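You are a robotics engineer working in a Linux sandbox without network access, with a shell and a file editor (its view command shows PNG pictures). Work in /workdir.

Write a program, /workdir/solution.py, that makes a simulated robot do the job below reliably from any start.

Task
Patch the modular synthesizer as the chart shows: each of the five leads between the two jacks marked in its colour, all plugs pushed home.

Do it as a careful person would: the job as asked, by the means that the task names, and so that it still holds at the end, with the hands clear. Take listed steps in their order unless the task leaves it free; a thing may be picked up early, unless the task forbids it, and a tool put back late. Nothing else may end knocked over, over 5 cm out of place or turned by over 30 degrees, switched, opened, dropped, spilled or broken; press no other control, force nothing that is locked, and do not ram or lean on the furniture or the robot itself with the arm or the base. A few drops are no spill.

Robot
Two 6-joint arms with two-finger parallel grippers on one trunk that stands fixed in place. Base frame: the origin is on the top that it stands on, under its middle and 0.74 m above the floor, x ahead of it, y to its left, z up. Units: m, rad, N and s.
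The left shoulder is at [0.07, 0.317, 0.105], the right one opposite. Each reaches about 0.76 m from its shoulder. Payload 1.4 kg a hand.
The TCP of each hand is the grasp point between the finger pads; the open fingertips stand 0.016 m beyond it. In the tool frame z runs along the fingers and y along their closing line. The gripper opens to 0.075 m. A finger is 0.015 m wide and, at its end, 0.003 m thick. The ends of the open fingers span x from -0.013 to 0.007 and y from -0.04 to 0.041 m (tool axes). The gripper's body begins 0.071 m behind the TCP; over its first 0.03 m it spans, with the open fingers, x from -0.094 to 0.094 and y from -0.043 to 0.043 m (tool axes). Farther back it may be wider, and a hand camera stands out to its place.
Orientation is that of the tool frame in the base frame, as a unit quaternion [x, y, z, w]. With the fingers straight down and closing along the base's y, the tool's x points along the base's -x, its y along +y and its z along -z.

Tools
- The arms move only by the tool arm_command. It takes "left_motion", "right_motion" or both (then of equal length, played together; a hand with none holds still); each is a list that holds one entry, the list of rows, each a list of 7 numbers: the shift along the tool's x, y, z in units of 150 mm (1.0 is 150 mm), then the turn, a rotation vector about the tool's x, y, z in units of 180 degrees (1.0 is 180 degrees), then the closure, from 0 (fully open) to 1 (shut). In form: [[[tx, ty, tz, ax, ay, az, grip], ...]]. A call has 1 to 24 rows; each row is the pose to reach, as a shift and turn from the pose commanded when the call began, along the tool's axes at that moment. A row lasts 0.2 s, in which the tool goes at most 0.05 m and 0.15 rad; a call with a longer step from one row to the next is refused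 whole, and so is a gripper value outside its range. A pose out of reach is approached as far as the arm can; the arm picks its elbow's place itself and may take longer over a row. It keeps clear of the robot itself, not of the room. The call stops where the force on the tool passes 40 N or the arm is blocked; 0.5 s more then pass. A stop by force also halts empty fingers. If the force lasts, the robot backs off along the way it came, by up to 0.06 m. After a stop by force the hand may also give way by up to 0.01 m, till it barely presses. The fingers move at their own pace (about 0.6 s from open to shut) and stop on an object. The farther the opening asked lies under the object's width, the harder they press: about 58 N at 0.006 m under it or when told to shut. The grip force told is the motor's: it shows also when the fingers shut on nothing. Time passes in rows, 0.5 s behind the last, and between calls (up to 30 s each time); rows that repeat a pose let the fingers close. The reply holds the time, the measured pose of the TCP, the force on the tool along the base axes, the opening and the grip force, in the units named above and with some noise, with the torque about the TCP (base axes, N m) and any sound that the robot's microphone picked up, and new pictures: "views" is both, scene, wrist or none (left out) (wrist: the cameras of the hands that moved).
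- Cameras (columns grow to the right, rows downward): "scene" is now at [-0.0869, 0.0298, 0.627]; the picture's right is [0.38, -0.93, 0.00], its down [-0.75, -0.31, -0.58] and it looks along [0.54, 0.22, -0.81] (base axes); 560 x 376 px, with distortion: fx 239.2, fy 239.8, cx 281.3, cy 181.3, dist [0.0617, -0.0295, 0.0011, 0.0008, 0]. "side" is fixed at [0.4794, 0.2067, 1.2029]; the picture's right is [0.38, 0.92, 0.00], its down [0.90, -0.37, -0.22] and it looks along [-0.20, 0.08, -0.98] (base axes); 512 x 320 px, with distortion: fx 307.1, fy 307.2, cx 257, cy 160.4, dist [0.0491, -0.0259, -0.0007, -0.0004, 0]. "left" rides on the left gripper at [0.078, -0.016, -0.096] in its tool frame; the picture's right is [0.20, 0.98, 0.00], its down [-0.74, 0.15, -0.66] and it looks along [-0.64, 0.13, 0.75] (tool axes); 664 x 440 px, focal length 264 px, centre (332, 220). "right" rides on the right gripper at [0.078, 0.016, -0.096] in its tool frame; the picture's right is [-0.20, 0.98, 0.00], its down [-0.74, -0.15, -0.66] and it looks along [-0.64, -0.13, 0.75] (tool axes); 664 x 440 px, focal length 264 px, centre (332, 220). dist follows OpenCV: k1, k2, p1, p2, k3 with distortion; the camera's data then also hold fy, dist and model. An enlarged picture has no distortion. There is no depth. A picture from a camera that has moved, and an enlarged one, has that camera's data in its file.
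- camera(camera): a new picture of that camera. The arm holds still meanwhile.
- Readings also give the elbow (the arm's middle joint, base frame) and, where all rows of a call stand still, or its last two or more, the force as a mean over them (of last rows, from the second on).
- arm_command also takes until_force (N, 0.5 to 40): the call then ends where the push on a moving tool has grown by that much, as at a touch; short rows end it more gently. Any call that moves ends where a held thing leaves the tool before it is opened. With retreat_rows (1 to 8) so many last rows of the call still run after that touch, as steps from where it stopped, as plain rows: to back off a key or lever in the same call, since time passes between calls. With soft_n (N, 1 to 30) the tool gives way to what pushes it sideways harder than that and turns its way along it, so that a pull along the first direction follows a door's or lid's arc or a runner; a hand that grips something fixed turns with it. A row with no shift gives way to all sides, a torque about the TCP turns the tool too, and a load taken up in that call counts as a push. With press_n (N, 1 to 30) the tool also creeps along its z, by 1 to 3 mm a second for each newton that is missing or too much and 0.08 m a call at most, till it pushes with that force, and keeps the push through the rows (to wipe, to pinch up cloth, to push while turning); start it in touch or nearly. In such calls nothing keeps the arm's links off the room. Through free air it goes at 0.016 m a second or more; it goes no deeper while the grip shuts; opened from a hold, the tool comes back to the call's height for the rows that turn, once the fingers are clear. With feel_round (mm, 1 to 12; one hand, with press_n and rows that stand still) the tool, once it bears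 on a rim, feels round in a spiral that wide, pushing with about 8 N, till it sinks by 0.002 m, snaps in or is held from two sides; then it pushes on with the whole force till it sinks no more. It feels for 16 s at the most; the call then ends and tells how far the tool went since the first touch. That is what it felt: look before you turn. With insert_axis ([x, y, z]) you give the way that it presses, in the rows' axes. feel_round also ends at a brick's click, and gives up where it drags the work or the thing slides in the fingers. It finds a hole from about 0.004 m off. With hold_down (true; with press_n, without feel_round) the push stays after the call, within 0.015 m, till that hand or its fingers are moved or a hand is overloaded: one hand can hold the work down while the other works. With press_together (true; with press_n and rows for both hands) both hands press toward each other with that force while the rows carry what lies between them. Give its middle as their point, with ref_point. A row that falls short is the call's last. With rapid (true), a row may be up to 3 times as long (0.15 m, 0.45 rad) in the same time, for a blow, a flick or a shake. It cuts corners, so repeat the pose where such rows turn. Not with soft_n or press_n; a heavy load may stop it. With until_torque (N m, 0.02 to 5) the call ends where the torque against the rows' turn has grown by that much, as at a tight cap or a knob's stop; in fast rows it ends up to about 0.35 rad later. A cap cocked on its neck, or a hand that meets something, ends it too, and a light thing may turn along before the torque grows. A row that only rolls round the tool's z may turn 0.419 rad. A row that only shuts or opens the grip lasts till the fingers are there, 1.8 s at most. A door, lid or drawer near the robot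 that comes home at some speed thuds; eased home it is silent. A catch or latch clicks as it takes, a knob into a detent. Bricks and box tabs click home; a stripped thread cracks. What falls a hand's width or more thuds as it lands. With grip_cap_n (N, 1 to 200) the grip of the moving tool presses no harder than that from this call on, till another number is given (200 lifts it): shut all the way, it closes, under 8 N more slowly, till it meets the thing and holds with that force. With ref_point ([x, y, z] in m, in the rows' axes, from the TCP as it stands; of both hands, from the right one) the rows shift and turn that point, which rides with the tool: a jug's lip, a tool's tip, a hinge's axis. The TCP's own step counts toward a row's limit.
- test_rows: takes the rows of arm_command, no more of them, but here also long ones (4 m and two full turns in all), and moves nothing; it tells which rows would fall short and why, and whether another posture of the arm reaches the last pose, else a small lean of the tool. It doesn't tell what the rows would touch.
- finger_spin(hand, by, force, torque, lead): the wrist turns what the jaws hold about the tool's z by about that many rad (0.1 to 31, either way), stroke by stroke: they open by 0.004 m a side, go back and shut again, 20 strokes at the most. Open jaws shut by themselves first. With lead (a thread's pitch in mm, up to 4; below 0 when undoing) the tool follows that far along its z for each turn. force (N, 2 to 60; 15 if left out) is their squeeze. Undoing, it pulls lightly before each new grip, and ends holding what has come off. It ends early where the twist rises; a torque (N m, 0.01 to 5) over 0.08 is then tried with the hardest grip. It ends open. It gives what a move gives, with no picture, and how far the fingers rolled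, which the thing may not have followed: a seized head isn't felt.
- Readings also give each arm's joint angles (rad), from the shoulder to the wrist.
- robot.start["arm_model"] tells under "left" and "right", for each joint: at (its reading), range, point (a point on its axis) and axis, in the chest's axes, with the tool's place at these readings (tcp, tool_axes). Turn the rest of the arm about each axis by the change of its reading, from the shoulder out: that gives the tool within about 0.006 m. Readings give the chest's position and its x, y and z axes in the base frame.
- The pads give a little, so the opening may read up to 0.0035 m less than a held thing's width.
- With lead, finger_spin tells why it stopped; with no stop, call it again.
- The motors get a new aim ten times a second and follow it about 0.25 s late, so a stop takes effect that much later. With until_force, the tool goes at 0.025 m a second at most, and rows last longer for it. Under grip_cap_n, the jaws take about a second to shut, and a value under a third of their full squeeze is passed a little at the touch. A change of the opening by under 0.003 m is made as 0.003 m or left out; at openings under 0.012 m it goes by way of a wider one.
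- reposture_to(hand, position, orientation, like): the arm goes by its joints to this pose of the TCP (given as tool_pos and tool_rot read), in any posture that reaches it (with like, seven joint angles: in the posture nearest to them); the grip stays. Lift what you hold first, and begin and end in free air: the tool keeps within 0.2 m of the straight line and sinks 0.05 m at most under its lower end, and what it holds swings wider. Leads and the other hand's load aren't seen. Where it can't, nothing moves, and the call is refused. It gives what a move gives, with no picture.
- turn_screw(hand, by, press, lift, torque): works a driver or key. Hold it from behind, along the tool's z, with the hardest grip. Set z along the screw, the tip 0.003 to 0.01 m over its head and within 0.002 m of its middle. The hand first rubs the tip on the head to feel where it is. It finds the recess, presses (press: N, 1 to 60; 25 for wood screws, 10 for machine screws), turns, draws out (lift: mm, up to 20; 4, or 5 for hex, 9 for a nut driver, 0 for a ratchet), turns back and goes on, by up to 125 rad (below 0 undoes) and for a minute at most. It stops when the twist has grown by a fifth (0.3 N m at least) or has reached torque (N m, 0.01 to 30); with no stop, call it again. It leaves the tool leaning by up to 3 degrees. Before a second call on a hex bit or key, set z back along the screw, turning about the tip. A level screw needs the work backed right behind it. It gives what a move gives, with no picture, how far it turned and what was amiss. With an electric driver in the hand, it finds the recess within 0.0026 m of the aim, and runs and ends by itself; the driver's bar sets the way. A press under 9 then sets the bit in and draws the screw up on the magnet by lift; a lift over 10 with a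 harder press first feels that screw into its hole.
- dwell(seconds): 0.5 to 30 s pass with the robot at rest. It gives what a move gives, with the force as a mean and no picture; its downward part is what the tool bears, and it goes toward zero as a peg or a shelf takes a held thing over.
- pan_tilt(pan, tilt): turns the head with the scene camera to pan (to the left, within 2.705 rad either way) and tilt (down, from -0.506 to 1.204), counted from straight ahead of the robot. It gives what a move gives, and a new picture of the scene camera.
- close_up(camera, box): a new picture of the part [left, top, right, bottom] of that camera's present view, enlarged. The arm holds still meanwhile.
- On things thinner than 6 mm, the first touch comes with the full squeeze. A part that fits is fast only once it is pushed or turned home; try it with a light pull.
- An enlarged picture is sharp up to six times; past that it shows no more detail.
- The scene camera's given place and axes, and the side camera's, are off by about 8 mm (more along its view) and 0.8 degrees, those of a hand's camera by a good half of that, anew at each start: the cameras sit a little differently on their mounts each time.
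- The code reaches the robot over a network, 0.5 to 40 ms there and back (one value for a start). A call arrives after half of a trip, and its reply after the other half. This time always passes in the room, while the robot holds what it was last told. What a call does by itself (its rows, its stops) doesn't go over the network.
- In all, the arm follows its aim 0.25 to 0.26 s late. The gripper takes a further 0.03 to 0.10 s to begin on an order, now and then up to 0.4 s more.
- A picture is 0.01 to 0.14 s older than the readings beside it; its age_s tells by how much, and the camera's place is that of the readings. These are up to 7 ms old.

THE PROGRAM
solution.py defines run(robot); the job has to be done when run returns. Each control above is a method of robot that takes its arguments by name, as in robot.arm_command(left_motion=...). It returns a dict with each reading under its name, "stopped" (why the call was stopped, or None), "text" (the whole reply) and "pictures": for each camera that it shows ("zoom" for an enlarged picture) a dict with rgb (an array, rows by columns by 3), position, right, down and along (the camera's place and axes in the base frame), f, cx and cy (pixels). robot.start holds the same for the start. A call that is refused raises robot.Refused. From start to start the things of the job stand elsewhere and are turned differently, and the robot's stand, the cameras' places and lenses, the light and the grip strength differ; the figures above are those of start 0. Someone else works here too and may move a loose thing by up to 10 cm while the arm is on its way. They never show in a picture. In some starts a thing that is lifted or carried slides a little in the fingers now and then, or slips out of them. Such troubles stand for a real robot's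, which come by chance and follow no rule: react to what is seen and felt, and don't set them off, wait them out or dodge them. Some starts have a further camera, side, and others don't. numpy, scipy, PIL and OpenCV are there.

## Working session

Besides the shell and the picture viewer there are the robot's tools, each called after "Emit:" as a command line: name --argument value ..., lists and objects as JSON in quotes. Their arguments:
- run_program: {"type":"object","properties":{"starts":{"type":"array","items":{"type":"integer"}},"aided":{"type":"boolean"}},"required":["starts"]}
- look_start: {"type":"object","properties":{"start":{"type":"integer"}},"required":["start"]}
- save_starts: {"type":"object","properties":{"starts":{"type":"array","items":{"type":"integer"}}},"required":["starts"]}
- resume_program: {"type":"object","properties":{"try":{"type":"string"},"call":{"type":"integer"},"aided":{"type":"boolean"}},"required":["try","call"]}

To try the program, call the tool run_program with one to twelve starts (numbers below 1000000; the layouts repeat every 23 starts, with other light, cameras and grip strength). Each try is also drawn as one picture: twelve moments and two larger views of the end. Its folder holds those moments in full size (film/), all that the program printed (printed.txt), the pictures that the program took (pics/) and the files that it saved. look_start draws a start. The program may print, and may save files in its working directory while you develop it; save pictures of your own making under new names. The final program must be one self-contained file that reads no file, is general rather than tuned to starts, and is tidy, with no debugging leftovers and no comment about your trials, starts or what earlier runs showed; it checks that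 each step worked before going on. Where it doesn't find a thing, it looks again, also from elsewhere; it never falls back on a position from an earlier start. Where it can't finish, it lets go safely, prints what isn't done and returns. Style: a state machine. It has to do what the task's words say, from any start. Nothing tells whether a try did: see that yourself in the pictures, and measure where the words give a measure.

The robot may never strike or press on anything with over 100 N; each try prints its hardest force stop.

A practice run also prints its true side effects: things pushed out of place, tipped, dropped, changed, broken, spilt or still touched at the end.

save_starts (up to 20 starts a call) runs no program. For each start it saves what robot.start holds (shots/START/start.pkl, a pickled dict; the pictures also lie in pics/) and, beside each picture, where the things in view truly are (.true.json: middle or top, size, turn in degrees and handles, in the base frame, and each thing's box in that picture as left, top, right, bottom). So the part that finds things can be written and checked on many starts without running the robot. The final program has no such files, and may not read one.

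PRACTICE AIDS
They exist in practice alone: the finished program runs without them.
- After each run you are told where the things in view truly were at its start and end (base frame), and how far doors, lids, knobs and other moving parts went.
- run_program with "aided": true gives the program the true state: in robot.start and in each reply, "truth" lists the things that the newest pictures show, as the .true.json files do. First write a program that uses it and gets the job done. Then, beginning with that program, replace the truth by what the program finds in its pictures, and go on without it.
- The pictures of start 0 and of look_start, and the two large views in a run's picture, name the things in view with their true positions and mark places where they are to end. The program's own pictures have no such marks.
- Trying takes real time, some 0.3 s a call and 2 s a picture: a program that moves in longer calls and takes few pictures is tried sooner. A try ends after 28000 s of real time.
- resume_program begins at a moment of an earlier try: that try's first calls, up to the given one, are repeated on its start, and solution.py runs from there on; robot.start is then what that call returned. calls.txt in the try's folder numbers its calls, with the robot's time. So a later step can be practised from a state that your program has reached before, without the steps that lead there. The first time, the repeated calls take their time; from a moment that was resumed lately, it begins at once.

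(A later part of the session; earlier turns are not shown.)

```bash
cd /workdir; ls; wc -l src/*; cat build.sh; cat ed.py
```

```text
__pycache__
build.sh
dbg.py
dev.py
e1.py
ed.py
exp
kin.py
lg.sh
lib0.py
mont.py
pic.py
pics
piv.py
prs.py
res.sh
resm.sh
runs
s2.sh
seg.sh
shots
solution.py
src
src_021
src_027
src_030
src_032
src_033
src_034
src_038
src_045
src_048
src_old
st.sh
start0
t1.py
t10.py
t11.py
t12.py
t13.py
t14.py
t15.py
t16.py
t17.py
t18.py
t19.py
t2.py
t20.py
t21.py
t22.py
t23.py
t24.py
t25.py
t26.py
t27.py
t28.py
t29.py
t3.py
t30.py
t31.py
t32.py
t33.py
t34.py
t35.py
t36.py
t37.py
t38.py
t39.py
t4.py
t40.py
t41.py
t42.py
t43.py
t44.py
t45.py
t46.py
t47.py
t48.py
t49.py
t5.py
t50.py
t51.py
t52.py
t53.py
t54.py
t55.py
t56.py
t57.py
t58.py
t59.py
t6.py
t60.py
t61.py
t62.py
t63.py
t64.py
t7.py
t8.py
t9.py
tl.sh
util.py
v
   131 src/a_geom.py
    63 src/b_panel.py
   411 src/c_plug.py
   113 src/cc_find.py
    41 src/d_chart.py
   252 src/e_arm.py
   220 src/f_room.py
    50 src/ff_cord.py
   375 src/g_plan.py
   807 src/h_job.py
  2463 total
#!/bin/bash
# build.sh [exp]  -> solution.py
cd /workdir
if [ -n "$1" ]; then cat src/*.py dbg.py exp/$1.py > solution.py; else cat src/*.py > solution.py; fi
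python3 -m py_compile solution.py
def sub(f,a,b,n=1):
    f='/workdir/src/'+f+'.py' if '.' not in f else f
    s=open(f).read(); assert s.count(a)>=1,(f,a)
    assert n==0 or s.count(a)==n,(f,a,s.count(a))
    open(f,'w').write(s.replace(a,b))
def cut(f,a,b,new):
    f='/workdir/src/'+f+'.py' if '.' not in f else f
    s=open(f).read(); i=s.index(a); j=s.index(b,i) if b else len(s); open(f,'w').write(s[:i]+new+s[j:])
```

```bash
cd /workdir; sed -n 1,420p src/h_job.py
```

```text
# ------------------------------------------------------------------ the job

ORDER = ["yellow", "purple", "green", "blue", "red"]
HOME_RISE, SNAG_LAG, STUCK_LAG, CLEAR_HEIGHT = 0.0017, 0.012, 0.013, 0.21
MOST_STEPS, MOST_HITCHES, MOST_SETBACKS, MOST_HAULS = 1500, 12, 40, 7
# Within this distance of its axis and below this height, a cord may touch the left arm's foot.
FOOT_ROOM, FOOT_HEIGHT = 0.066, 0.16
# The least opening that the fingers read when they have shut on each part of a lead.
THINNEST = {PINCH_AT: 0.0100, CORD_AT: 0.0006, SHAFT_AT: 0.0024}
# A plug that lies farther out than this may swing off the table when its lead is taken by the other end.
BRINK = 0.37
# Places round the synthesizer to look at, in the panel's frame.
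SPOTS = [(0.14, 0.34), (0.06, 0.23), (0.06, -0.23), (0.12, -0.40), (0.2, 0.48), (-0.1, 0.28), (-0.1, -0.28)]
# Ways out from under a cord: a move towards the camera's side (m), a lean that way and a turn (degrees).
SHEDS = [(-0.10, -35, 0), (0.10, 25, 0), (0.03, 10, 70), (0.03, 10, -70), (-0.06, -35, 50), (-0.06, -35, -50)]


def post(arm, direction, reach, height, tilt):
    """A pose with the hand stretched out from its arm's foot, tipped outwards by `tilt` degrees."""
    return Pose(arm.kin.base + reach * heading(direction) + UP * height, hand_rot(direction + np.pi, -np.radians(tilt)))


def plumb_line(arm, heights):
    """The poses within reach at these heights over the arm's aim."""
    return [pose for pose in (arm.kin.eased(arm.aim.shifted(UP * height)) for height in heights) if pose]


class Job:
    """The state machine. Each state is a method that returns the next state, or None at the end."""

    def __init__(self, robot):
        self.robot, self.head = robot, Head(robot)
        self.left, self.right = Arm(robot, "left"), Arm(robot, "right")
        self.room = Room([self.left, self.right])
        self.rest = {self.left: post(self.left, 1.52, 0.36, 0.18, 17), self.right: post(self.right, -0.26, 0.22, 0.22, 20)}
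        self.marked, self.whereabouts, self.home = {}, {}, set()
        self.hitches, self.tries, self.presses, self.doubts = Counter(), Counter(), Counter(), Counter()
        self.hauls, self.missed_points, self.haul_way = Counter(), [], None
        self.setbacks = self.snags = 0
        self.clutter, self.eyes, self.shunned_rots, self.shunned_spots = np.zeros((0, 3)), [], [], []
        self.arm, self.pinch_at = self.left, PINCH_AT
        self.colour = self.jack = self.grip = self.held = self.cord = self.spot = None
        self.panel = self.head_panel = self.stance = self.outwards = None
        self.depth, self.farther = 0.0, np.zeros(3)
        self.sighted, self.in_doubt, self.inspected = False, False, True

    # -- helpers

    def attempt(self, step, most):
        """Count a try at a step for the present plug."""
        self.tries[step] += 1
        if self.tries[step] > most:
            raise Hitch(f"too many tries to {step}")

    def holding(self):
        return self.arm.jaws == 0 and THINNEST[self.pinch_at] < self.arm.opening < 0.0165

    def check_hold(self):
        if not self.holding():
            raise Hitch("the plug has slipped")

    def seated_ends(self):
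        return [jack for jack in self.marked[self.colour] if jack in self.room.seated]

    def home_plugs(self):
        return [(jack, self.room.seated[jack]) for jack in self.home]

    def may_fetch(self):
        return bool(self.seated_ends()) and self.hauls[self.colour] < MOST_HAULS

    def cord_in_front(self):
        """Whether the cord has to lie on the camera's side; behind the fingers, one that runs sideways jams the swing."""
        return bool(self.seated_ends() or self.tries["jammed"])

    def proceed(self, arm, path):
        """Follow a path in stretches, the shortest among the cords; back off where something holds the hand back."""
        laden = self.held is not None and arm is self.arm
        path, k = [arm.aim] + path, 1
        while k < len(path):
            free = takewhile(lambda pose: not self.room.may_hook(arm, pose), path[k - 1:k + (3 if laden else 8)])
            end = k + max(len(list(free)) - 1, 1)
            arm.follow(path[k:end], step=0.045, turn=0.145)
            if np.linalg.norm(arm.pose.p - arm.aim.p) > SNAG_LAG:
                arm.follow(path[max(k - 3, 0):end][::-1], step=0.045, turn=0.145)
                arm.settle()
                raise Snag(arm)
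            if laden:
                self.cord = self.cord.moved(arm.aim)
                self.check_hold()
            k = end

    def travel(self, arm, goal):
        laden = self.held is not None and arm is self.arm
        path = goal and self.room.route(arm, goal, *((self.held, self.cord) if laden else ()))[0]
        if not path:
            raise Hitch("no way there")
        self.proceed(arm, path)
        if np.linalg.norm(arm.pose.p - goal.p) > 0.025:
            raise Hitch("the arm did not get there")

    def make_way(self, arm):
        """Take the other arm out of this one's way."""
        if arm is self.left and np.linalg.norm(self.right.aim.p - self.rest[self.right].p) > 0.03:
            self.travel(self.right, self.rest[self.right])
        if arm is self.right and (self.left.aim.p[1] < 0.25 or self.left.aim.p[2] < 0.15):
            self.travel(self.left, post(self.left, 0.3, 0.24, 0.27, 30))

    def go_to_rest(self):
        for arm in (self.right, self.left):
            self.travel(arm, self.rest[arm])

    def pinch(self, grip, steps):
        """From just above a grip, go along the fingers till their tips bear, at most `steps` beyond it, and shut them."""
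        arm, ahead = grip.arm, grip.arm.pose.R[:, 2]
        arm.shift(ahead * (LOW + 0.004 * bool(steps)), step=0.008)
        for _ in range(steps):
            if arm.lag(ahead) > 0.0045:
                break
            arm.shift(ahead * 0.003)
        if steps or arm.lag(ahead) > 0.0045:
            preload = 0.0025 + (grip.opening / 2 - grip.radius) * abs(arm.pose.R[2, 1])
            arm.shift(ahead * (preload - arm.lag(ahead)))
        self.pinch_at = grip.at
        arm.set_jaws(0.0, hold=2, grip_cap_n=200)

    def take_cord(self):
        """Come down to the chosen grip on a cord, guided by the panel as it is seen from over there, and shut the fingers."""
        arm, grip, self.panel = self.left, self.grip, self.room.panel
        self.travel(arm, hover_pose(arm, grip.pose))
        with suppress(Hitch):
            self.measure_panel(afresh=True)
        low = backed(self.panel * self.room.panel.inverse() * grip.pose, LOW)
        arm.go(arm.corrected(low), step=0.015)
        arm.go(arm.corrected(low))
        self.pinch(grip, 0 if grip.afloat(self.room) else 4)

    def meet_case(self, pivot, wanted):
        """Push the lightly held plug on till its tip is felt or seen to bear on the case; tells the swing from there."""
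        arm, before = self.left, self.held
        arm.go(pivot.pose(0, 0.003), step=0.008)
        for _ in range(4):
            if arm.lag(pivot.push) > 0.005 or not self.holding():
                break
            self.held = copy(before)
            with suppress(Hitch):
                self.measure_held()
            if self.held.score > 0.65 and pivot.sign * (pitch_in_hand(before) - pitch_in_hand(self.held)) > 0.12:
                break
            self.held = before
            arm.shift(pivot.push * 0.009, step=0.005)
        ahead = (arm.pose.out(self.held.tip) - pivot.spot) @ pivot.push
        return Pivot(self.held, wanted, (pivot.spot + ahead * pivot.push) * [1, 1, 0], pivot.push, pivot.leans[0], pivot.sign)

    def swing(self, pivot, wanted):
        """Push the lightly held plug through its swing, as far as it goes with ease."""
        arm, beyond = self.left, 0.004
        for shares in ((0.1, 0.2, 0.3), (0.4, 0.5), (0.6, 0.7), (0.8, 0.9), (1.0,)):
            self.check_hold()
            self.held = plug_in_hand(self.colour, wanted + 0.1 * pivot.sign, pivot.pinch, pivot.length)
            if shares[0] > 0.1 and arm.lag(pivot.push) > STUCK_LAG:
                return
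            arm.follow([pivot.pose(share, beyond) for share in shares], step=0.007, turn=0.06)
        expected = self.held
        for _ in range(3):
            self.measure_held()
            short = pivot.sign * (pitch_in_hand(self.held) - wanted)
            if short < 0.06 or arm.lag(pivot.push) > STUCK_LAG + 0.004 * (short < 0.3):
                return
            arm.shift(pivot.push * min(short * pivot.length, 0.012), step=0.005)
            self.held = expected

    def push(self, rest, sunk, force):
        """Push the held plug down its jack, `sunk` below the command `rest`; tells how far below that it is then."""
        return self.left.bear(rest, self.held.middle, -self.panel.R[:, 2], sunk, force)

    def feed(self, force):
        """Ease the command back to where the held plug is; if its tip seems to be in the jack, after a push."""
        arm, down = self.left, -self.panel.R[:, 2]
        rest = arm.aim.shifted(-down * arm.lag(down, self.held.middle))
        if self.tip_over_jack()[2] < -0.003:
            self.push(rest, self.push(rest, 0.002, force), 1.0)
        else:
            arm.go(rest, step=0.004)

    def measure_held(self):
        """See how the plug sits in the hand; where a cord or a shadow hides it, it is taken to sit as it did just before.

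        `farther` corrects its distance from the camera, where a picture tells least.
        """
        arm = self.left
        self.check_hold()
        view = arm.look(arm.pose.out(self.held.point(0.040)), 3.6)
        view.pose = arm.mount
        held = held_plug(view, self.held.shifted(-self.farther))
        if self.held.score > 0.6 and held.score < (0.4 if held.axis @ self.held.axis > 0.85 else 0.7):
            self.held.score -= 0.1
        elif held.score < 0.4:
            raise Hitch("no plug seen in the hand")
        else:
            self.held = held.shifted(self.farther)

    def measure_panel(self, afresh=False):
        """Find the panel in the left hand's picture, `afresh` if the hand has come from elsewhere since it was seen last.

        Gives the picture, and whether it showed the panel.
        """
        view, jacks, plugs = self.left.look(), self.room.free_jacks(), self.home_plugs()
        if afresh:
            panel, seen = panel_near(view, self.panel, self.left.pose.p, jacks, plugs)
        else:
            panel, seen = fit_panel(view, self.panel, jacks, 0.02, plugs)
        if seen:
            self.panel = panel
        elif afresh:
            raise Hitch("the jacks are not seen")
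        return view, bool(seen)

    def room_near(self, arm, place):
        """The room as a hand sees it, if the case is near a place and in its sight."""
        room = self.room
        if room.case_distance(place) > 0.06:
            return room
        panel, seen = panel_near(arm.look(), room.panel, place, room.free_jacks(), tilt_doubt=0.04)
        return room.as_seen(panel) if len(seen) > 3 and np.linalg.norm(panel.into(place) - room.panel.into(place)) < 0.028 else room

    def tip_over_jack(self):
        return self.panel.into(self.left.pose.out(self.held.tip)) - jack_place(self.jack)

    def has_entered(self):
        """Look whether the held plug's tip is down in its jack, and note it if so."""
        self.measure_panel()
        *aside, height = self.tip_over_jack()
        if height < -0.0055 and np.hypot(*aside) < 0.008:
            self.room.seated[self.jack], self.depth = self.colour, -height
        return self.jack in self.room.seated

    def choose_grip(self, plugs, room, view=None):
        """Choose a plug, a hand and a grip, to put it in or else to move it; tells whether there is any.

        With the `view` from over the present grip, the choice heeds what lies round the plug and stays near that grip.
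        """
        best, detour, present = (np.inf, None), 1.0 + self.tries["move the plug"], view and self.grip
        colours = [colour for colour in ORDER if colour != self.colour or not self.seated_ends()]
        ways = [(self.left, PINCH_AT, True, 0.0)]
        ways += [(arm, at, False, detour + 1.2 * (at != PINCH_AT)) for at in RADIUS_AT for arm in room.arms]
        for plug in plugs:
            around = room.as_seen(room.panel.shifted(room.intrusion(plug)))
            litter = litter_round(view, plug, colours) if view else ()
            risk = 2 * (1 - plug.score) + 3 * any(other.middle[0] > max(plug.middle[0], BRINK) for other in plugs)
            for arm, at, to_insert, extra in ways:
                for gaps, narrow in pad_gaps(at):
                    grip = Grip(arm, plug, at, gaps, to_insert)
                    cost = risk + extra + narrow + 0.6 * self.tries[arm.side, at]
                    cost += 0.3 * bool(present and (arm, at) != (present.arm, present.at))
                    if cost < best[0]:
                        effort, grip.pose = best_grip(around, grip, 3.0 * self.cord_in_front(),
                                                      present.pose.R if present and arm is present.arm else None,
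                                                      self.shunned_rots, litter, best[0] - cost)
                        best = (cost + effort, grip) if grip.pose else best
        if best[1]:
            self.grip, self.whereabouts[self.colour] = best[1], best[1].plug.middle
        return bool(best[1])

    def choose_cord(self, cords):
        """Choose a grip on one of these caught cords, another at each try, and the way to draw it; tells whether there is any."""
        panel, turn = self.room.panel, self.presses[self.jack] - 1
        for k in range(turn, turn + len(cords)):
            point, way, side = cords[k % len(cords)]
            self.grip = cord_grip(self.left, panel.out(point), panel.R @ way, pad_gaps(CORD_AT)[0][0])
            _, self.grip.pose = best_grip(self.room, self.grip, present=self.left.pose.R)
            if self.grip.pose:
                self.outwards = panel.R @ unit((side + 0.3 * way) * [1, 1, 0] + 0.6 * UP)
                return True
        return False

    def trace_cords(self, direction):
        """The cords of the plugs that are home, from the left hand's views on both sides of a bearing from its foot."""
        arm, room, views = self.left, self.room, []
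        self.make_way(arm)
        self.arm, arm.jaws = arm, 0.012
        for side, (aside, reach) in product((1, -1), ((70, 0.2), (55, 0.27), (40, 0.2), (25, 0.27))):
            towards = direction + side * np.radians(aside)
            pose = arm.kin.eased(Pose(arm.kin.base + reach * heading(towards) + 0.25 * UP, hand_rot(towards + side * 1.22)), 0.06)
            if pose and room.clearance(arm, pose, arm.jaws) > 0.015:
                self.travel(arm, pose)
                view = arm.look()
                panel, seen = panel_near(view, room.panel, room.panel.out([0, 0.06 * side, 0]), room.free_jacks(), self.home_plugs())
                if seen:
                    views.append(CordView(room, arm, view, panel))
        if len(views) < 4:
            raise Hitch("the cords are not seen well")
        return {jack: traced_cord(room, views, jack, 0.2 if self.home.issuperset(self.marked[colour]) else CORD_LENGTH)
                for jack, colour in self.home_plugs()}

    def choose_haul(self, cords, aims):
        """Choose where to take one of the traced cords and how to carry it; tells whether there is any way."""
        self.grip, self.haul_way = best_haul(self.room, self.left, cords, aims, self.missed_points)
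        return bool(self.grip)

    def views(self):
        """Pictures of the table, first of where the present lead is likely to be, each with the area that it shows."""
        room, likely = self.room, self.whereabouts.get(self.colour)
        right_side = room.panel.out([0.06, -0.33, -PANEL_Z])
        if likely is None or room.panel.into(likely)[1] < -CASE_Y:
            self.make_way(self.left)
            yield self.head.look(right_side, 0.26), right_side, 0.32
        spots = [room.panel.out([x, y, -PANEL_Z]) for x, y in SPOTS]
        if likely is not None:
            spots = [likely, likely] + sorted(spots, key=lambda spot: np.linalg.norm(spot - likely))
        for spot in spots:
            arm = self.left if self.left.kin.radius(spot) < self.right.kin.radius(spot) + 0.1 else self.right
            self.make_way(arm)
            pose = lookout(room, arm, spot, self.eyes)
            if pose:
                self.travel(arm, pose)
                self.eyes.append(pose.out(arm.mount.p))
                yield arm.look(spot, 1.1), spot, 0.2
        self.go_to_rest()
        for centre, radius in ((room.panel.p, 0.2), (right_side, 0.3)):
            yield self.head.look(centre, radius), centre, radius + 0.05

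    # -- states

    def survey(self):
        """Find the synthesizer and read the chart; if that fails, with the left arm elsewhere and in a wider view."""
        self.go_to_rest()
        for aside, radius in ((0.0, 0.26), (0.0, 0.36), (0.13, 0.3), (-0.13, 0.3)):
            view, guess = self.head.look([0.28, 0.26 + aside, 0.09], radius), Pose([0.21, 0.26 + aside, PANEL_Z], np.eye(3))
            panel, seen = fit_panel(view, search_panel(view, guess, JACKS, 0.13, 0.25), JACKS, 0.01)
            reading = read_chart(view, panel) if len(seen) >= 13 else None
            if reading:
                sight = panel.p - view.pose.p
                self.head_panel, self.room.panel = panel, Pose(panel.p, exp_rot(UP * bearing(panel.R[:, 0])))
                self.room.chart, self.marked = reading
                self.room.shift(sight * (PANEL_Z - panel.p[2]) / sight[2])
                return self.choose_lead
            self.travel(self.left, post(self.left, 1.75, 0.42, 0.14, 20))
        return self.finish

    def choose_lead(self):
        if not self.marked:
            return self.survey
        self.tries.clear()
        leads = [colour for colour in ORDER
                 if self.hitches[colour] < MOST_HITCHES and not self.home.issuperset(self.marked[colour])]
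        if self.in_doubt or not leads and not self.inspected:
            return self.inspect
        if not leads:
            return self.tidy if self.home and self.hauls["foot"] < MOST_HAULS else self.finish
        self.colour, self.inspected = min(leads, key=lambda colour: self.hitches[colour] // 5), False
        self.jack = next((jack for jack in self.seated_ends() if jack not in self.home), None)
        return self.revisit if self.jack else self.search

    def search(self):
        self.attempt("find the plug", 6)
        for view, centre, half in islice(self.views(), 4 if self.may_fetch() else None):
            if self.choose_grip(self.room.loose_plugs(view, self.colour, centre, half)[:2], self.room):
                self.clutter = self.room.clutter(view, self.colour)
                return self.approach
        if self.may_fetch():
            return self.fetch
        self.hitches[self.colour] += 2
        raise Hitch("no plug found that can be taken")

    def fetch(self):
        """Where a lead's loose plug cannot be taken, choose how to draw it beside the case by its cord."""
        room, kin, jack = self.room, self.left.kin, self.seated_ends()[0]
        self.hauls[self.colour] += 1
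        likely = self.whereabouts.get(self.colour, room.panel.p)
        cords = self.trace_cords(np.clip(kin.outward(room.jack_point(jack) + likely - kin.base), -0.5, 0.5))
        side = np.sign(jack_place(jack)[1] + 0.4 * room.panel.into(cords[jack][-1])[1])
        place = room.panel.out([0.0, side * (CASE_Y + 0.06), -PANEL_Z])
        self.whereabouts[self.colour], self.eyes = place, []
        if not self.choose_haul(cords, {jack: partial(dragging_goals, room, place)}):
            self.whereabouts[self.colour] = cords[jack][-1] * [1, 1, 0]
            raise Hitch("the cord cannot be taken")
        return self.haul

    def haul(self):
        """Take a cord so lightly that it slips rather than pulls, carry it to its new place and let go."""
        arm, self.inspected, self.snags = self.left, False, 0
        arm.jaws = self.grip.opening
        self.take_cord()
        if self.holding():
            arm.set_jaws(0.0, grip_cap_n=3)
            offset = arm.aim.p - self.grip.pose.p
            with suppress(Hitch):
                self.proceed(arm, [pose.shifted(offset * 0.8 ** k) for k, pose in enumerate(self.haul_way)])
        else:
            self.missed_points.append(self.grip.point)
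        arm.set_jaws(REGRIP_OPENING, grip_cap_n=200)
        return self.lift_clear

    def approach(self):
        """Come over the plug, and choose the grip anew by what the hand sees there."""
        self.attempt("reach the plug", 10)
        if self.may_fetch() and self.tries["reach the plug"] > 4 + self.tries["move the plug"]:
            return self.fetch
        before, place = self.grip, self.grip.plug.middle
        arm = self.arm = before.arm
        self.make_way(arm)
        arm.jaws = WORK_OPENING
        self.travel(arm, hover_pose(arm, before.pose))
        view = arm.look(place, 1.5)
        arm.calibrate(view)
        plugs = self.room.loose_plugs(view, self.colour, place, 0.09, before.plug)[:2]
        if not (plugs and self.choose_grip(plugs, self.room_near(arm, plugs[0].middle), view)):
            self.shunned_rots.append(before.pose.R)
            return self.search
        return self.close_in if self.grip.is_near(before) else self.approach

    def close_in(self):
        """Come down to just over the plug, and look once more."""
        arm, plug = self.arm, self.grip.plug
        arm.jaws = self.grip.opening
        arm.go(backed(self.grip.pose, LOW))
        plugs = self.room.loose_plugs(arm.look(plug.middle, 2.0), self.colour, plug.middle, 0.04, plug)
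        misses = [np.linalg.norm(seen.middle - plug.middle) + 0.02 * np.linalg.norm(seen.axis - plug.axis) for seen in plugs]
```

```bash
cd /workdir; sed -n 420,810p src/h_job.py
```

```text
        misses = [np.linalg.norm(seen.middle - plug.middle) + 0.02 * np.linalg.norm(seen.axis - plug.axis) for seen in plugs]
        if plugs and min(misses) < 0.02:
            self.grip = self.grip.renewed(self.room, plugs[np.argmin(misses)])
        elif plugs and plugs[0].score > plug.score - 0.1 and self.choose_grip(plugs[:1], self.room):
            arm.go(hover_pose(arm, arm.aim.shifted(LOW * arm.aim.R[:, 2])))
            return self.approach
        arm.go(backed(self.grip.pose, LOW))
        arm.go(arm.corrected(backed(self.grip.pose, LOW)))
        return self.take

    def take(self):
        arm, grip, self.snags, self.farther, self.spot = self.arm, self.grip, 0, np.zeros(3), None
        way_up = [backed(grip.pose, LOW), hover_pose(arm, grip.pose)]
        self.pinch(grip, min(2 * self.tries[arm.side, grip.at], 4) if grip.afloat(self.room) else 5)
        if not self.holding():
            self.tries[arm.side, grip.at] += 1
            self.shunned_rots.append(grip.pose.R)
            arm.set_jaws(max(grip.opening, arm.opening + 0.006))
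            arm.follow(way_up)
            return self.approach
        self.held = plug_in_hand(self.colour, pitch_in_hand(grip.plug.moved(grip.pose.inverse())), PINCH, grip.at)
        seated, self.shunned_rots = self.seated_ends(), []
        end = self.room.jack_point(seated[0], PLUG_LENGTH - SHAFT_LENGTH) if seated else grip.plug.point(0.15)
        self.cord = Cord(arm.kin, arm.aim, end, bool(seated), wrap(bearing(-grip.plug.axis) - bearing(end - arm.aim.p)))
        self.proceed(arm, way_up)
        return self.choose_jack if grip.to_insert else self.lay_down

    def lay_down(self):
        """Put the held plug on the table, where the left hand can take it afresh."""
        self.attempt("move the plug", 4)
        arm = self.arm
        drop = best_drop(self.room, arm, self.held, self.cord, self.clutter, self.cord_in_front())
        if drop is None:
            raise Hitch("no place to lay the plug")
        plug = self.held.moved(drop)
        self.travel(arm, hover_pose(arm, drop))
        self.whereabouts[self.colour] = plug.middle
        arm.follow([backed(drop, LOW), drop], step=0.012)
        arm.set_jaws(WORK_OPENING)
        self.held = None
        arm.follow([backed(drop, LOW), hover_pose(arm, drop)])
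        if self.in_doubt:
            return self.lift_clear
        self.make_way(self.left)
        plug = Plug(self.colour, plug.middle * [1, 1, 0] + UP * BARREL_RADIUS, heading(bearing(plug.axis)), 1.0)
        return self.approach if self.choose_grip([plug], self.room) else self.search

    def choose_jack(self):
        """The first plug of a lead goes where it leaves the second one near the case, with cord to spare."""
        side = np.sign(self.room.panel.into(self.grip.plug.middle)[1])
        free = [jack for jack in self.marked[self.colour] if jack not in self.room.seated]
        self.jack = min(free, key=lambda jack: abs(CASE_Y - side * jack_place(jack)[1] - 0.11))
        self.measure_held()
        return self.turn_plug

    def turn_plug(self):
        """Swing the plug in the fingers, against a side of the case, till it points along them."""
        arm, room, swings = self.left, self.room, self.tries["turn the plug"]
        inwards = -heading(arm.kin.outward(room.jack_point(self.jack)))
        panel = self.panel if self.tries["meet the jack"] else room.panel.shifted(0.008 * inwards)
        wanted = np.radians(np.interp(arm.kin.radius(panel.out(jack_place(self.jack))), [0.09, 0.145], [0, 7]))
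        if -0.25 < pitch_in_hand(self.held) < 0.5:
            ideal = plug_in_hand(self.colour, wanted, pinch_on(self.held), np.linalg.norm(self.held.tip - pinch_on(self.held)))
            cost, self.stance = best_stance(room, arm, panel, self.held, self.cord, self.jack)
            if cost < best_stance(room, arm, panel, ideal, self.cord, self.jack)[0] + 0.4 * (swings + 1):
                return self.carry
        if swings > self.tries["jammed"] and pitch_in_hand(self.held) > 0.4:
            self.tries["jammed"] = swings
            return self.lay_down
        self.attempt("turn the plug", 5)
        pivot = best_pivot(room, arm, self.held, self.cord, wanted, self.clutter, self.shunned_spots)
        if pivot is None:
            raise Hitch("no room to turn the plug")
        self.travel(arm, pivot.pose(0, -0.022))
        arm.set_jaws(0.0, grip_cap_n=2)
        with suppress(Hitch):
            self.swing(self.meet_case(pivot, wanted), wanted)
        arm.set_jaws(0.0, hold=1, grip_cap_n=200)
        self.spot, retreats = pivot.spot, [arm.aim.shifted(-pivot.push * (arm.lag(pivot.push) + back)) for back in (0.07, 0.05, 0.025)]
        arm.go(next((pose for pose in retreats[:-1] if room.overhang(arm, pivot.pose(1)) and room.clearance(arm, pose, 0.014) > 0.01
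                     and self.cord.moved(pose).strain(self.held) < 0.005), retreats[-1]), step=0.015)
        self.measure_held()
        if pitch_in_hand(self.held) < -0.25:
            self.shunned_spots.append(pivot.spot)
        return self.turn_plug

    def carry(self):
        """Bring the plug over its jack; where the loop could fall against the arm's foot, with the cord turned away from it."""
        arm, room = self.left, self.room
        self.panel, height = room.panel, 0.06 if room.seated else 0.035
        if self.cord.fixed and not self.tries["meet the jack"] and sum(jack_place(jack)[0] for jack in self.marked[self.colour]) < 0:
            side = np.sign(room.panel.into(arm.pose.p)[1] - jack_place(self.jack)[1])
            for jack, facing in (((2 - 2 * side, 2), 75), (self.jack, 105)):
                R = hand_rot(arm.kin.outward(room.jack_point(jack)) - side * np.radians(facing))
                self.travel(arm, arm.kin.eased(upright_pose(room.panel, self.held, R, jack, height), 0.03))
        self.travel(arm, arm.kin.eased(upright_pose(room.panel, self.held, self.stance, self.jack, height), 0.03))
        arm.go(entry_pose(arm, room.panel, self.held, self.stance, self.jack, 0.02)[0], step=0.015)
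        return self.take_aim

    def take_aim(self):
        """Over the jack, see where the plug sits in the hand and where the panel lies under it."""
        self.attempt("meet the jack", 5)
        arm, pitch = self.left, pitch_in_hand(self.held)
        self.measure_held()
        self.measure_panel(afresh=True)
        tipped = max(entry_pose(arm, self.panel, self.held, self.stance, self.jack, h)[1] for h in (0.004, -ENTRY_DEPTH))
        if abs(pitch_in_hand(self.held) - pitch) > 0.14 or tipped > MOST_TIPPED:
            self.proceed(arm, plumb_line(arm, (0.02, 0.04)))
            return self.turn_plug
        return self.align

    def align(self):
        """Bring the tip just over the jack, by the hand's camera."""
        arm, arm.snapped = self.left, False
        for height in (0.012, 0.008) + (0.0055,) * 5:
            arm.go(arm.corrected(entry_pose(arm, self.panel, self.held, self.stance, self.jack, height)[0]))
            touching = arm.lag(-UP) > 0.007
            if height < 0.006 or touching:
                self.measure_panel()
                miss = np.hypot(*self.tip_over_jack()[:2])
                if miss < 0.0008 or touching:
                    break
        return self.enter if miss < 0.0025 else self.back_off

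    def enter(self):
        """Feed the tip into the jack, as far as it goes with a light push."""
        arm = self.left
        arm.go(arm.corrected(entry_pose(arm, self.panel, self.held, self.stance, self.jack, -ENTRY_DEPTH)[0]), step=0.003)
        self.feed(ENTRY_FORCE)
        if self.has_entered():
            return self.check
        height, eye = self.tip_over_jack()[2], self.panel.into(arm.pose.out(arm.mount.p))[2]
        if abs(height) < 0.0055:
            change = (self.held.tip - arm.mount.p) * height / (eye - height)
            self.held, self.farther = self.held.shifted(change), self.farther + change
        return self.feel

    def feel(self):
        """Let the tip, which bears on the jack's rim, feel round for the hole."""
        arm = self.left
        with suppress(Hitch):
            arm.go(arm.aim, hold=2, press_n=ENTRY_FORCE, feel_round=4 + self.tries["meet the jack"],
                   insert_axis=[float(v) for v in -self.panel.R[:, 2] @ arm.aim.R])
        arm.settle()
        self.feed(1.5 * ENTRY_FORCE)
        return self.check if self.has_entered() else self.back_off

    def back_off(self):
        """Lift the tip off the panel for a new try; if it does not come up, it is in the jack after all."""
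        arm, start = self.left, self.left.pose
        arm.go(start.shifted(0.006 * self.panel.R[:, 2]), step=0.004)
        if arm.lag(UP) > 0.0045 and np.hypot(*self.tip_over_jack()[:2]) < 0.005:
            arm.go(start)
            self.room.seated[self.jack], self.depth = self.colour, 0.009
            return self.check
        arm.follow([start.shifted(0.012 * self.panel.R[:, 2]),
                    entry_pose(arm, self.panel, self.held, self.stance, self.jack, 0.02)[0]], step=0.008)
        return self.take_aim

    def revisit(self):
        """Come down over a plug that stands in its jack but is not home."""
        arm, room = self.left, self.room
        self.arm, self.pinch_at, self.panel, self.depth, arm.snapped = arm, PINCH_AT, room.panel, ENTRY_DEPTH, False
        facings = arm.kin.outward(room.jack_point(self.jack)) + np.radians(np.arange(75, 286, 15))
        holds = press_holds(room, arm, room.panel, self.colour, facings, self.jack)
        if not holds:
            raise Hitch("the jack is out of reach")
        _, hold, R = min(holds, key=lambda option: option[0] + shunning(option[2], self.shunned_rots))
        self.shunned_rots.append(R)
        self.make_way(arm)
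        arm.jaws = REGRIP_OPENING
        self.travel(arm, arm.kin.eased(upright_pose(room.panel, hold, R, self.jack, 0.06), 0.03))
        arm.go(entry_pose(arm, room.panel, hold, R, self.jack, 0.03)[0], step=0.015)
        self.measure_panel(afresh=True)
        arm.go(arm.corrected(entry_pose(arm, self.panel, hold, R, self.jack, 0.0)[0]), step=0.008)
        self.held = hold
        return self.check

    def check(self):
        """Open the fingers, so that the plug stands free in its jack, and see whether it is home."""
        arm = self.left
        arm.set_jaws(REGRIP_OPENING + 0.002)
        view, seen = self.measure_panel()
        plug = standing_plug(view, self.colour, self.panel, self.jack)
        self.sighted = seen and plug.score > 0.4
        if self.sighted:
            self.depth = min(SHAFT_LENGTH - plug.rise, SHAFT_LENGTH)
        if arm.snapped and not (self.sighted and plug.rise > 2 * HOME_RISE) \
                or self.sighted and plug.rise < HOME_RISE and self.presses[self.jack] > 1 and self.tries["press the plug home"]:
            return self.withdraw
        if self.tries["press the plug home"] and self.depth > SHAFT_LENGTH - 0.008 \
                and self.choose_cord(caught_cords(view, self.panel, self.jack)):
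            return self.free_cord
        return self.regrip

    def free_cord(self):
        """Draw out the cord that is caught under the standing plug's barrel and keeps it from going home."""
        arm, self.held = self.left, None
        self.hitches[self.colour] += 1
        self.proceed(arm, plumb_line(arm, (0.02, 0.04)))
        self.take_cord()
        if self.holding():
            rest, drawn = arm.pose.shifted(0.002 * UP), 0.0
            for force in np.arange(2.0, CORD_FORCE + 1, 2.0):
                drawn = max(arm.bear(rest, PINCH, self.outwards, drawn, force), 0.0)
                if drawn > 0.015:
                    break
            arm.go(Pose(arm.pose.p + 0.006 * UP, rest.R), step=0.008, turn=0.06)
        arm.set_jaws(REGRIP_OPENING)
        return self.lift_clear

    def regrip(self):
        """Take the standing plug anew, so that the fingers do not jam it in the jack."""
        arm, room = self.left, self.room
        self.attempt("press the plug home", 5)
        facings = bearing(arm.pose.R[:, 0]) + np.radians(np.arange(-24, 25, 8))
        holds = [(cost + turn_between(R, arm.pose.R), hold, R)
                 for cost, hold, R in press_holds(room, arm, self.panel, self.colour, facings, self.jack)]
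        if not holds:
            raise Hitch("no room to press the plug")
        holds.sort(key=lambda option: option[0])
        for _, hold, R in holds[:12] + holds[:1]:
            if arm.reaches([pressing_pose(arm, self.panel, hold, R, self.jack, SHAFT_LENGTH, FULL_FORCE)]):
                break
        self.held = hold
        target = upright_pose(self.panel, hold, R, self.jack, -min(self.depth + 0.004 * self.tries["missed"], SHAFT_LENGTH))
        arm.go(arm.corrected(target), step=0.006, turn=0.06)
        arm.go(arm.corrected(target))
        arm.set_jaws(0.0, hold=2)
        if self.holding():
            return self.press
        if self.depth == SHAFT_LENGTH and not self.sighted:
            del room.seated[self.jack]
            raise Hitch("the plug has left the jack")
        self.depth = SHAFT_LENGTH
        self.tries["missed"] += 1
        return self.check

    def press(self):
        """Push straight down the jack, harder and harder, till the plug snaps home."""
        arm, arm.snapped = self.left, False
        rest, sunk, force = arm.aim, 0.0, ENTRY_FORCE
        self.presses[self.jack] += 1
        with suppress(Hitch):
            for _ in range(16):
                before, done = sunk, arm.snapped
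                sunk = self.push(rest, sunk + 0.002, force)
                spare = MOST_FORCE - max(force, arm.force)
                if done or spare < 1.5 and sunk - before < 0.001 or self.depth + sunk > SHAFT_LENGTH + 0.008:
                    break
                force = max(force, 18.0) if arm.snapped else force + min(5.0 * (sunk - before < 0.003), spare / 2 + 0.5)
            sunk = self.push(rest, sunk, 2.0)
        self.depth = min(self.depth + sunk, SHAFT_LENGTH)
        return self.check

    def withdraw(self):
        """Note the plug as home, and where the panel lies as the left arm reckons it; if that is far off, it may have moved."""
        room = self.room
        shift = (self.panel.out(jack_place(self.jack) + 0.1 * UP) - room.jack_point(self.jack)) * [1, 1, 0]
        if self.home and (np.linalg.norm(shift) > 0.02 or abs(bearing(room.panel.R.T @ self.panel.R[:, 0])) > 0.14):
            self.in_doubt = True
        else:
            room.shift(shift * 1.5 / (1 + len(room.seated)))
        self.home.add(self.jack)
        self.held, self.setbacks, self.eyes, self.shunned_spots = None, 0, [], []
        side = np.sign(room.panel.into(self.whereabouts.get(self.colour, room.panel.p))[1])
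        self.whereabouts[self.colour] = room.panel.out([0.07, side * (CASE_Y + 0.07), -PANEL_Z])
        return self.lift_clear

    def lift_clear(self):
        """Raise the empty hand over the cords."""
        self.proceed(self.arm, plumb_line(self.arm, np.arange(0.02, CLEAR_HEIGHT + 0.01 - self.arm.aim.p[2], 0.02)))
        return self.choose_lead

    def shed(self):
        """Slip the hand out from under a cord that lies over it: sink, tip and move aside."""
        arm = self.arm
        ahead, lean, turn = SHEDS[self.snags % len(SHEDS)]
        self.snags += 1
        start, facing = arm.kin.eased(arm.aim, 0.0) or arm.pose, bearing(arm.aim.R[:, 0])
        for share in (1.0, 0.7, 0.4):
            place = (start.p + share * ahead * heading(facing)) * [1, 1, 0] + 0.145 * UP
            goal = arm.kin.eased(Pose(place, hand_rot(facing + share * np.radians(turn), share * np.radians(lean))))
            if goal and self.room.clearance(arm, goal, arm.jaws) > 0.005:
                self.proceed(arm, arm.kin.sweep([start, goal]))
                break
        return self.lift_clear

    def recover(self):
        """After a hitch: lay a held plug on the table or, failing that, on what is below it; open the fingers."""
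        arm, self.pinch_at = self.arm, CORD_AT
        if self.held is not None and self.holding() and self.jack not in self.room.seated:
            self.tries["recover"] += 1
            if self.tries["recover"] == 1:
                self.tries["move the plug"] = 0
                arm.set_jaws(0.0, grip_cap_n=200)
                self.proceed(arm, plumb_line(arm, (0.015, 0.03)))
                return self.lay_down
            if self.tries["recover"] == 2:
                self.proceed(arm, list(takewhile(lambda pose: self.room.clearance(arm, pose, 0.014, self.held) > 0.002,
                                                 plumb_line(arm, -np.arange(0.01, 0.3, 0.01)))))
        if self.held is not None:
            self.whereabouts[self.colour], self.held = arm.pose.p * [1, 1, 0], None
        arm.set_jaws(WORK_OPENING, grip_cap_n=200)
        return self.lift_clear

    def inspect(self):
        """With the arms out of the way, see whether the synthesizer has moved and how the plugs sit."""
        room = self.room
        self.go_to_rest()
        self.in_doubt, self.inspected = False, True
        view = self.head.look(room.panel.p + 0.02 * UP, 0.18)
        panel, rings = fit_panel(view, search_panel(view, self.head_panel, room.free_jacks(), 0.1, 0.2), JACKS, 0.01)
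        if len(rings.keys() & room.free_jacks()) < 0.6 * len(room.free_jacks()):
            return self.choose_lead
        shift, turn = (panel.p - self.head_panel.p) * [1, 1, 0], bearing(self.head_panel.R.T @ panel.R[:, 0])
        if np.linalg.norm(shift) > 0.007 or abs(turn) > 0.04:
            self.head_panel, room.panel = panel, Pose(room.panel.p + shift, exp_rot(UP * turn) @ room.panel.R)
        plugs = {jack: standing_plug(view, colour, panel, jack) for colour in ORDER for jack in self.marked[colour]}
        usual = np.median([plug.rise for plug in plugs.values() if plug.score > 0.6] + [0.0008] * 2)
        for jack, plug in plugs.items():
            bare = rings.get(jack, 0) > 0.85
            if bare and plug.score < 0.4:
                room.seated.pop(jack, None)
                self.home.discard(jack)
            elif plug.score > 0.6 and not bare:
                room.seated[jack] = plug.colour
                if jack in self.home and plug.rise > usual + 0.0012 * (1 + self.doubts[jack]):
                    self.doubts[jack] += 1
                    self.home.discard(jack)
        return self.choose_lead

    def tidy(self):
        """See whether the loop of a cord hangs against the left arm's foot; if so, choose how to lay it over backwards."""
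        room, kin = self.room, self.left.kin
        self.hauls["foot"] += 1
        cords = self.trace_cords(0.0)
        gaps = {jack: min(kin.radius(point) + (point[2] > FOOT_HEIGHT) for point in cord) for jack, cord in cords.items()}
        for colour in {room.seated[jack] for jack, gap in gaps.items() if gap < FOOT_ROOM}:
            first, second = (room.jack_point(jack) for jack in self.marked[colour])
            across = unit(np.cross(second - first, UP))
            away = 0.12 * across * np.sign(across @ (first - kin.base)) + 0.15 * UP
            aims = {jack: partial(laying_goals, room.jack_point(jack) + away) for jack in self.marked[colour] if jack in cords}
            if self.choose_haul(cords, aims):
                return self.haul
        return self.finish

    def finish(self):
        """Park the arms; the left one turned back, which takes its shoulder farthest from the cords."""
        self.go_to_rest()
        self.travel(self.left, post(self.left, 2.4, 0.29, 0.24, 25))
        return None

    def after(self, trouble):
        """The state that follows a hitch."""
        self.setbacks, self.in_doubt = self.setbacks + 1, bool(self.marked)
        if self.setbacks > MOST_SETBACKS and self.held is None:
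            return None
        if isinstance(trouble, Snag) and self.held is None:
            self.arm = trouble.args[0]
            if self.room.seated and self.arm is self.left:
                return self.shed
        if isinstance(trouble, Snag) and self.spot is not None:
            self.shunned_spots += [self.spot, self.spot]
        self.hitches[self.colour] += 1
        return self.recover

    def report(self):
        if not self.marked:
            print("Not done: the synthesizer or its chart was not found, so no lead is patched.")
        for colour, jacks in self.marked.items():
            missing = sum(jack not in self.home for jack in jacks)
            if missing:
                print(f"Not done: {missing} of the {colour} lead's two plugs not home.")


def run(robot):
    job = Job(robot)
    state, steps = job.survey, 0
    while state is not None:
        steps += 1
        if steps == MOST_STEPS:
            job.hitches.update(dict.fromkeys(ORDER, MOST_HITCHES))
        try:
            state = state()
        except (Hitch, robot.Refused, ValueError, cv2.error) as trouble:
            state = job.after(trouble)
    job.report()
```

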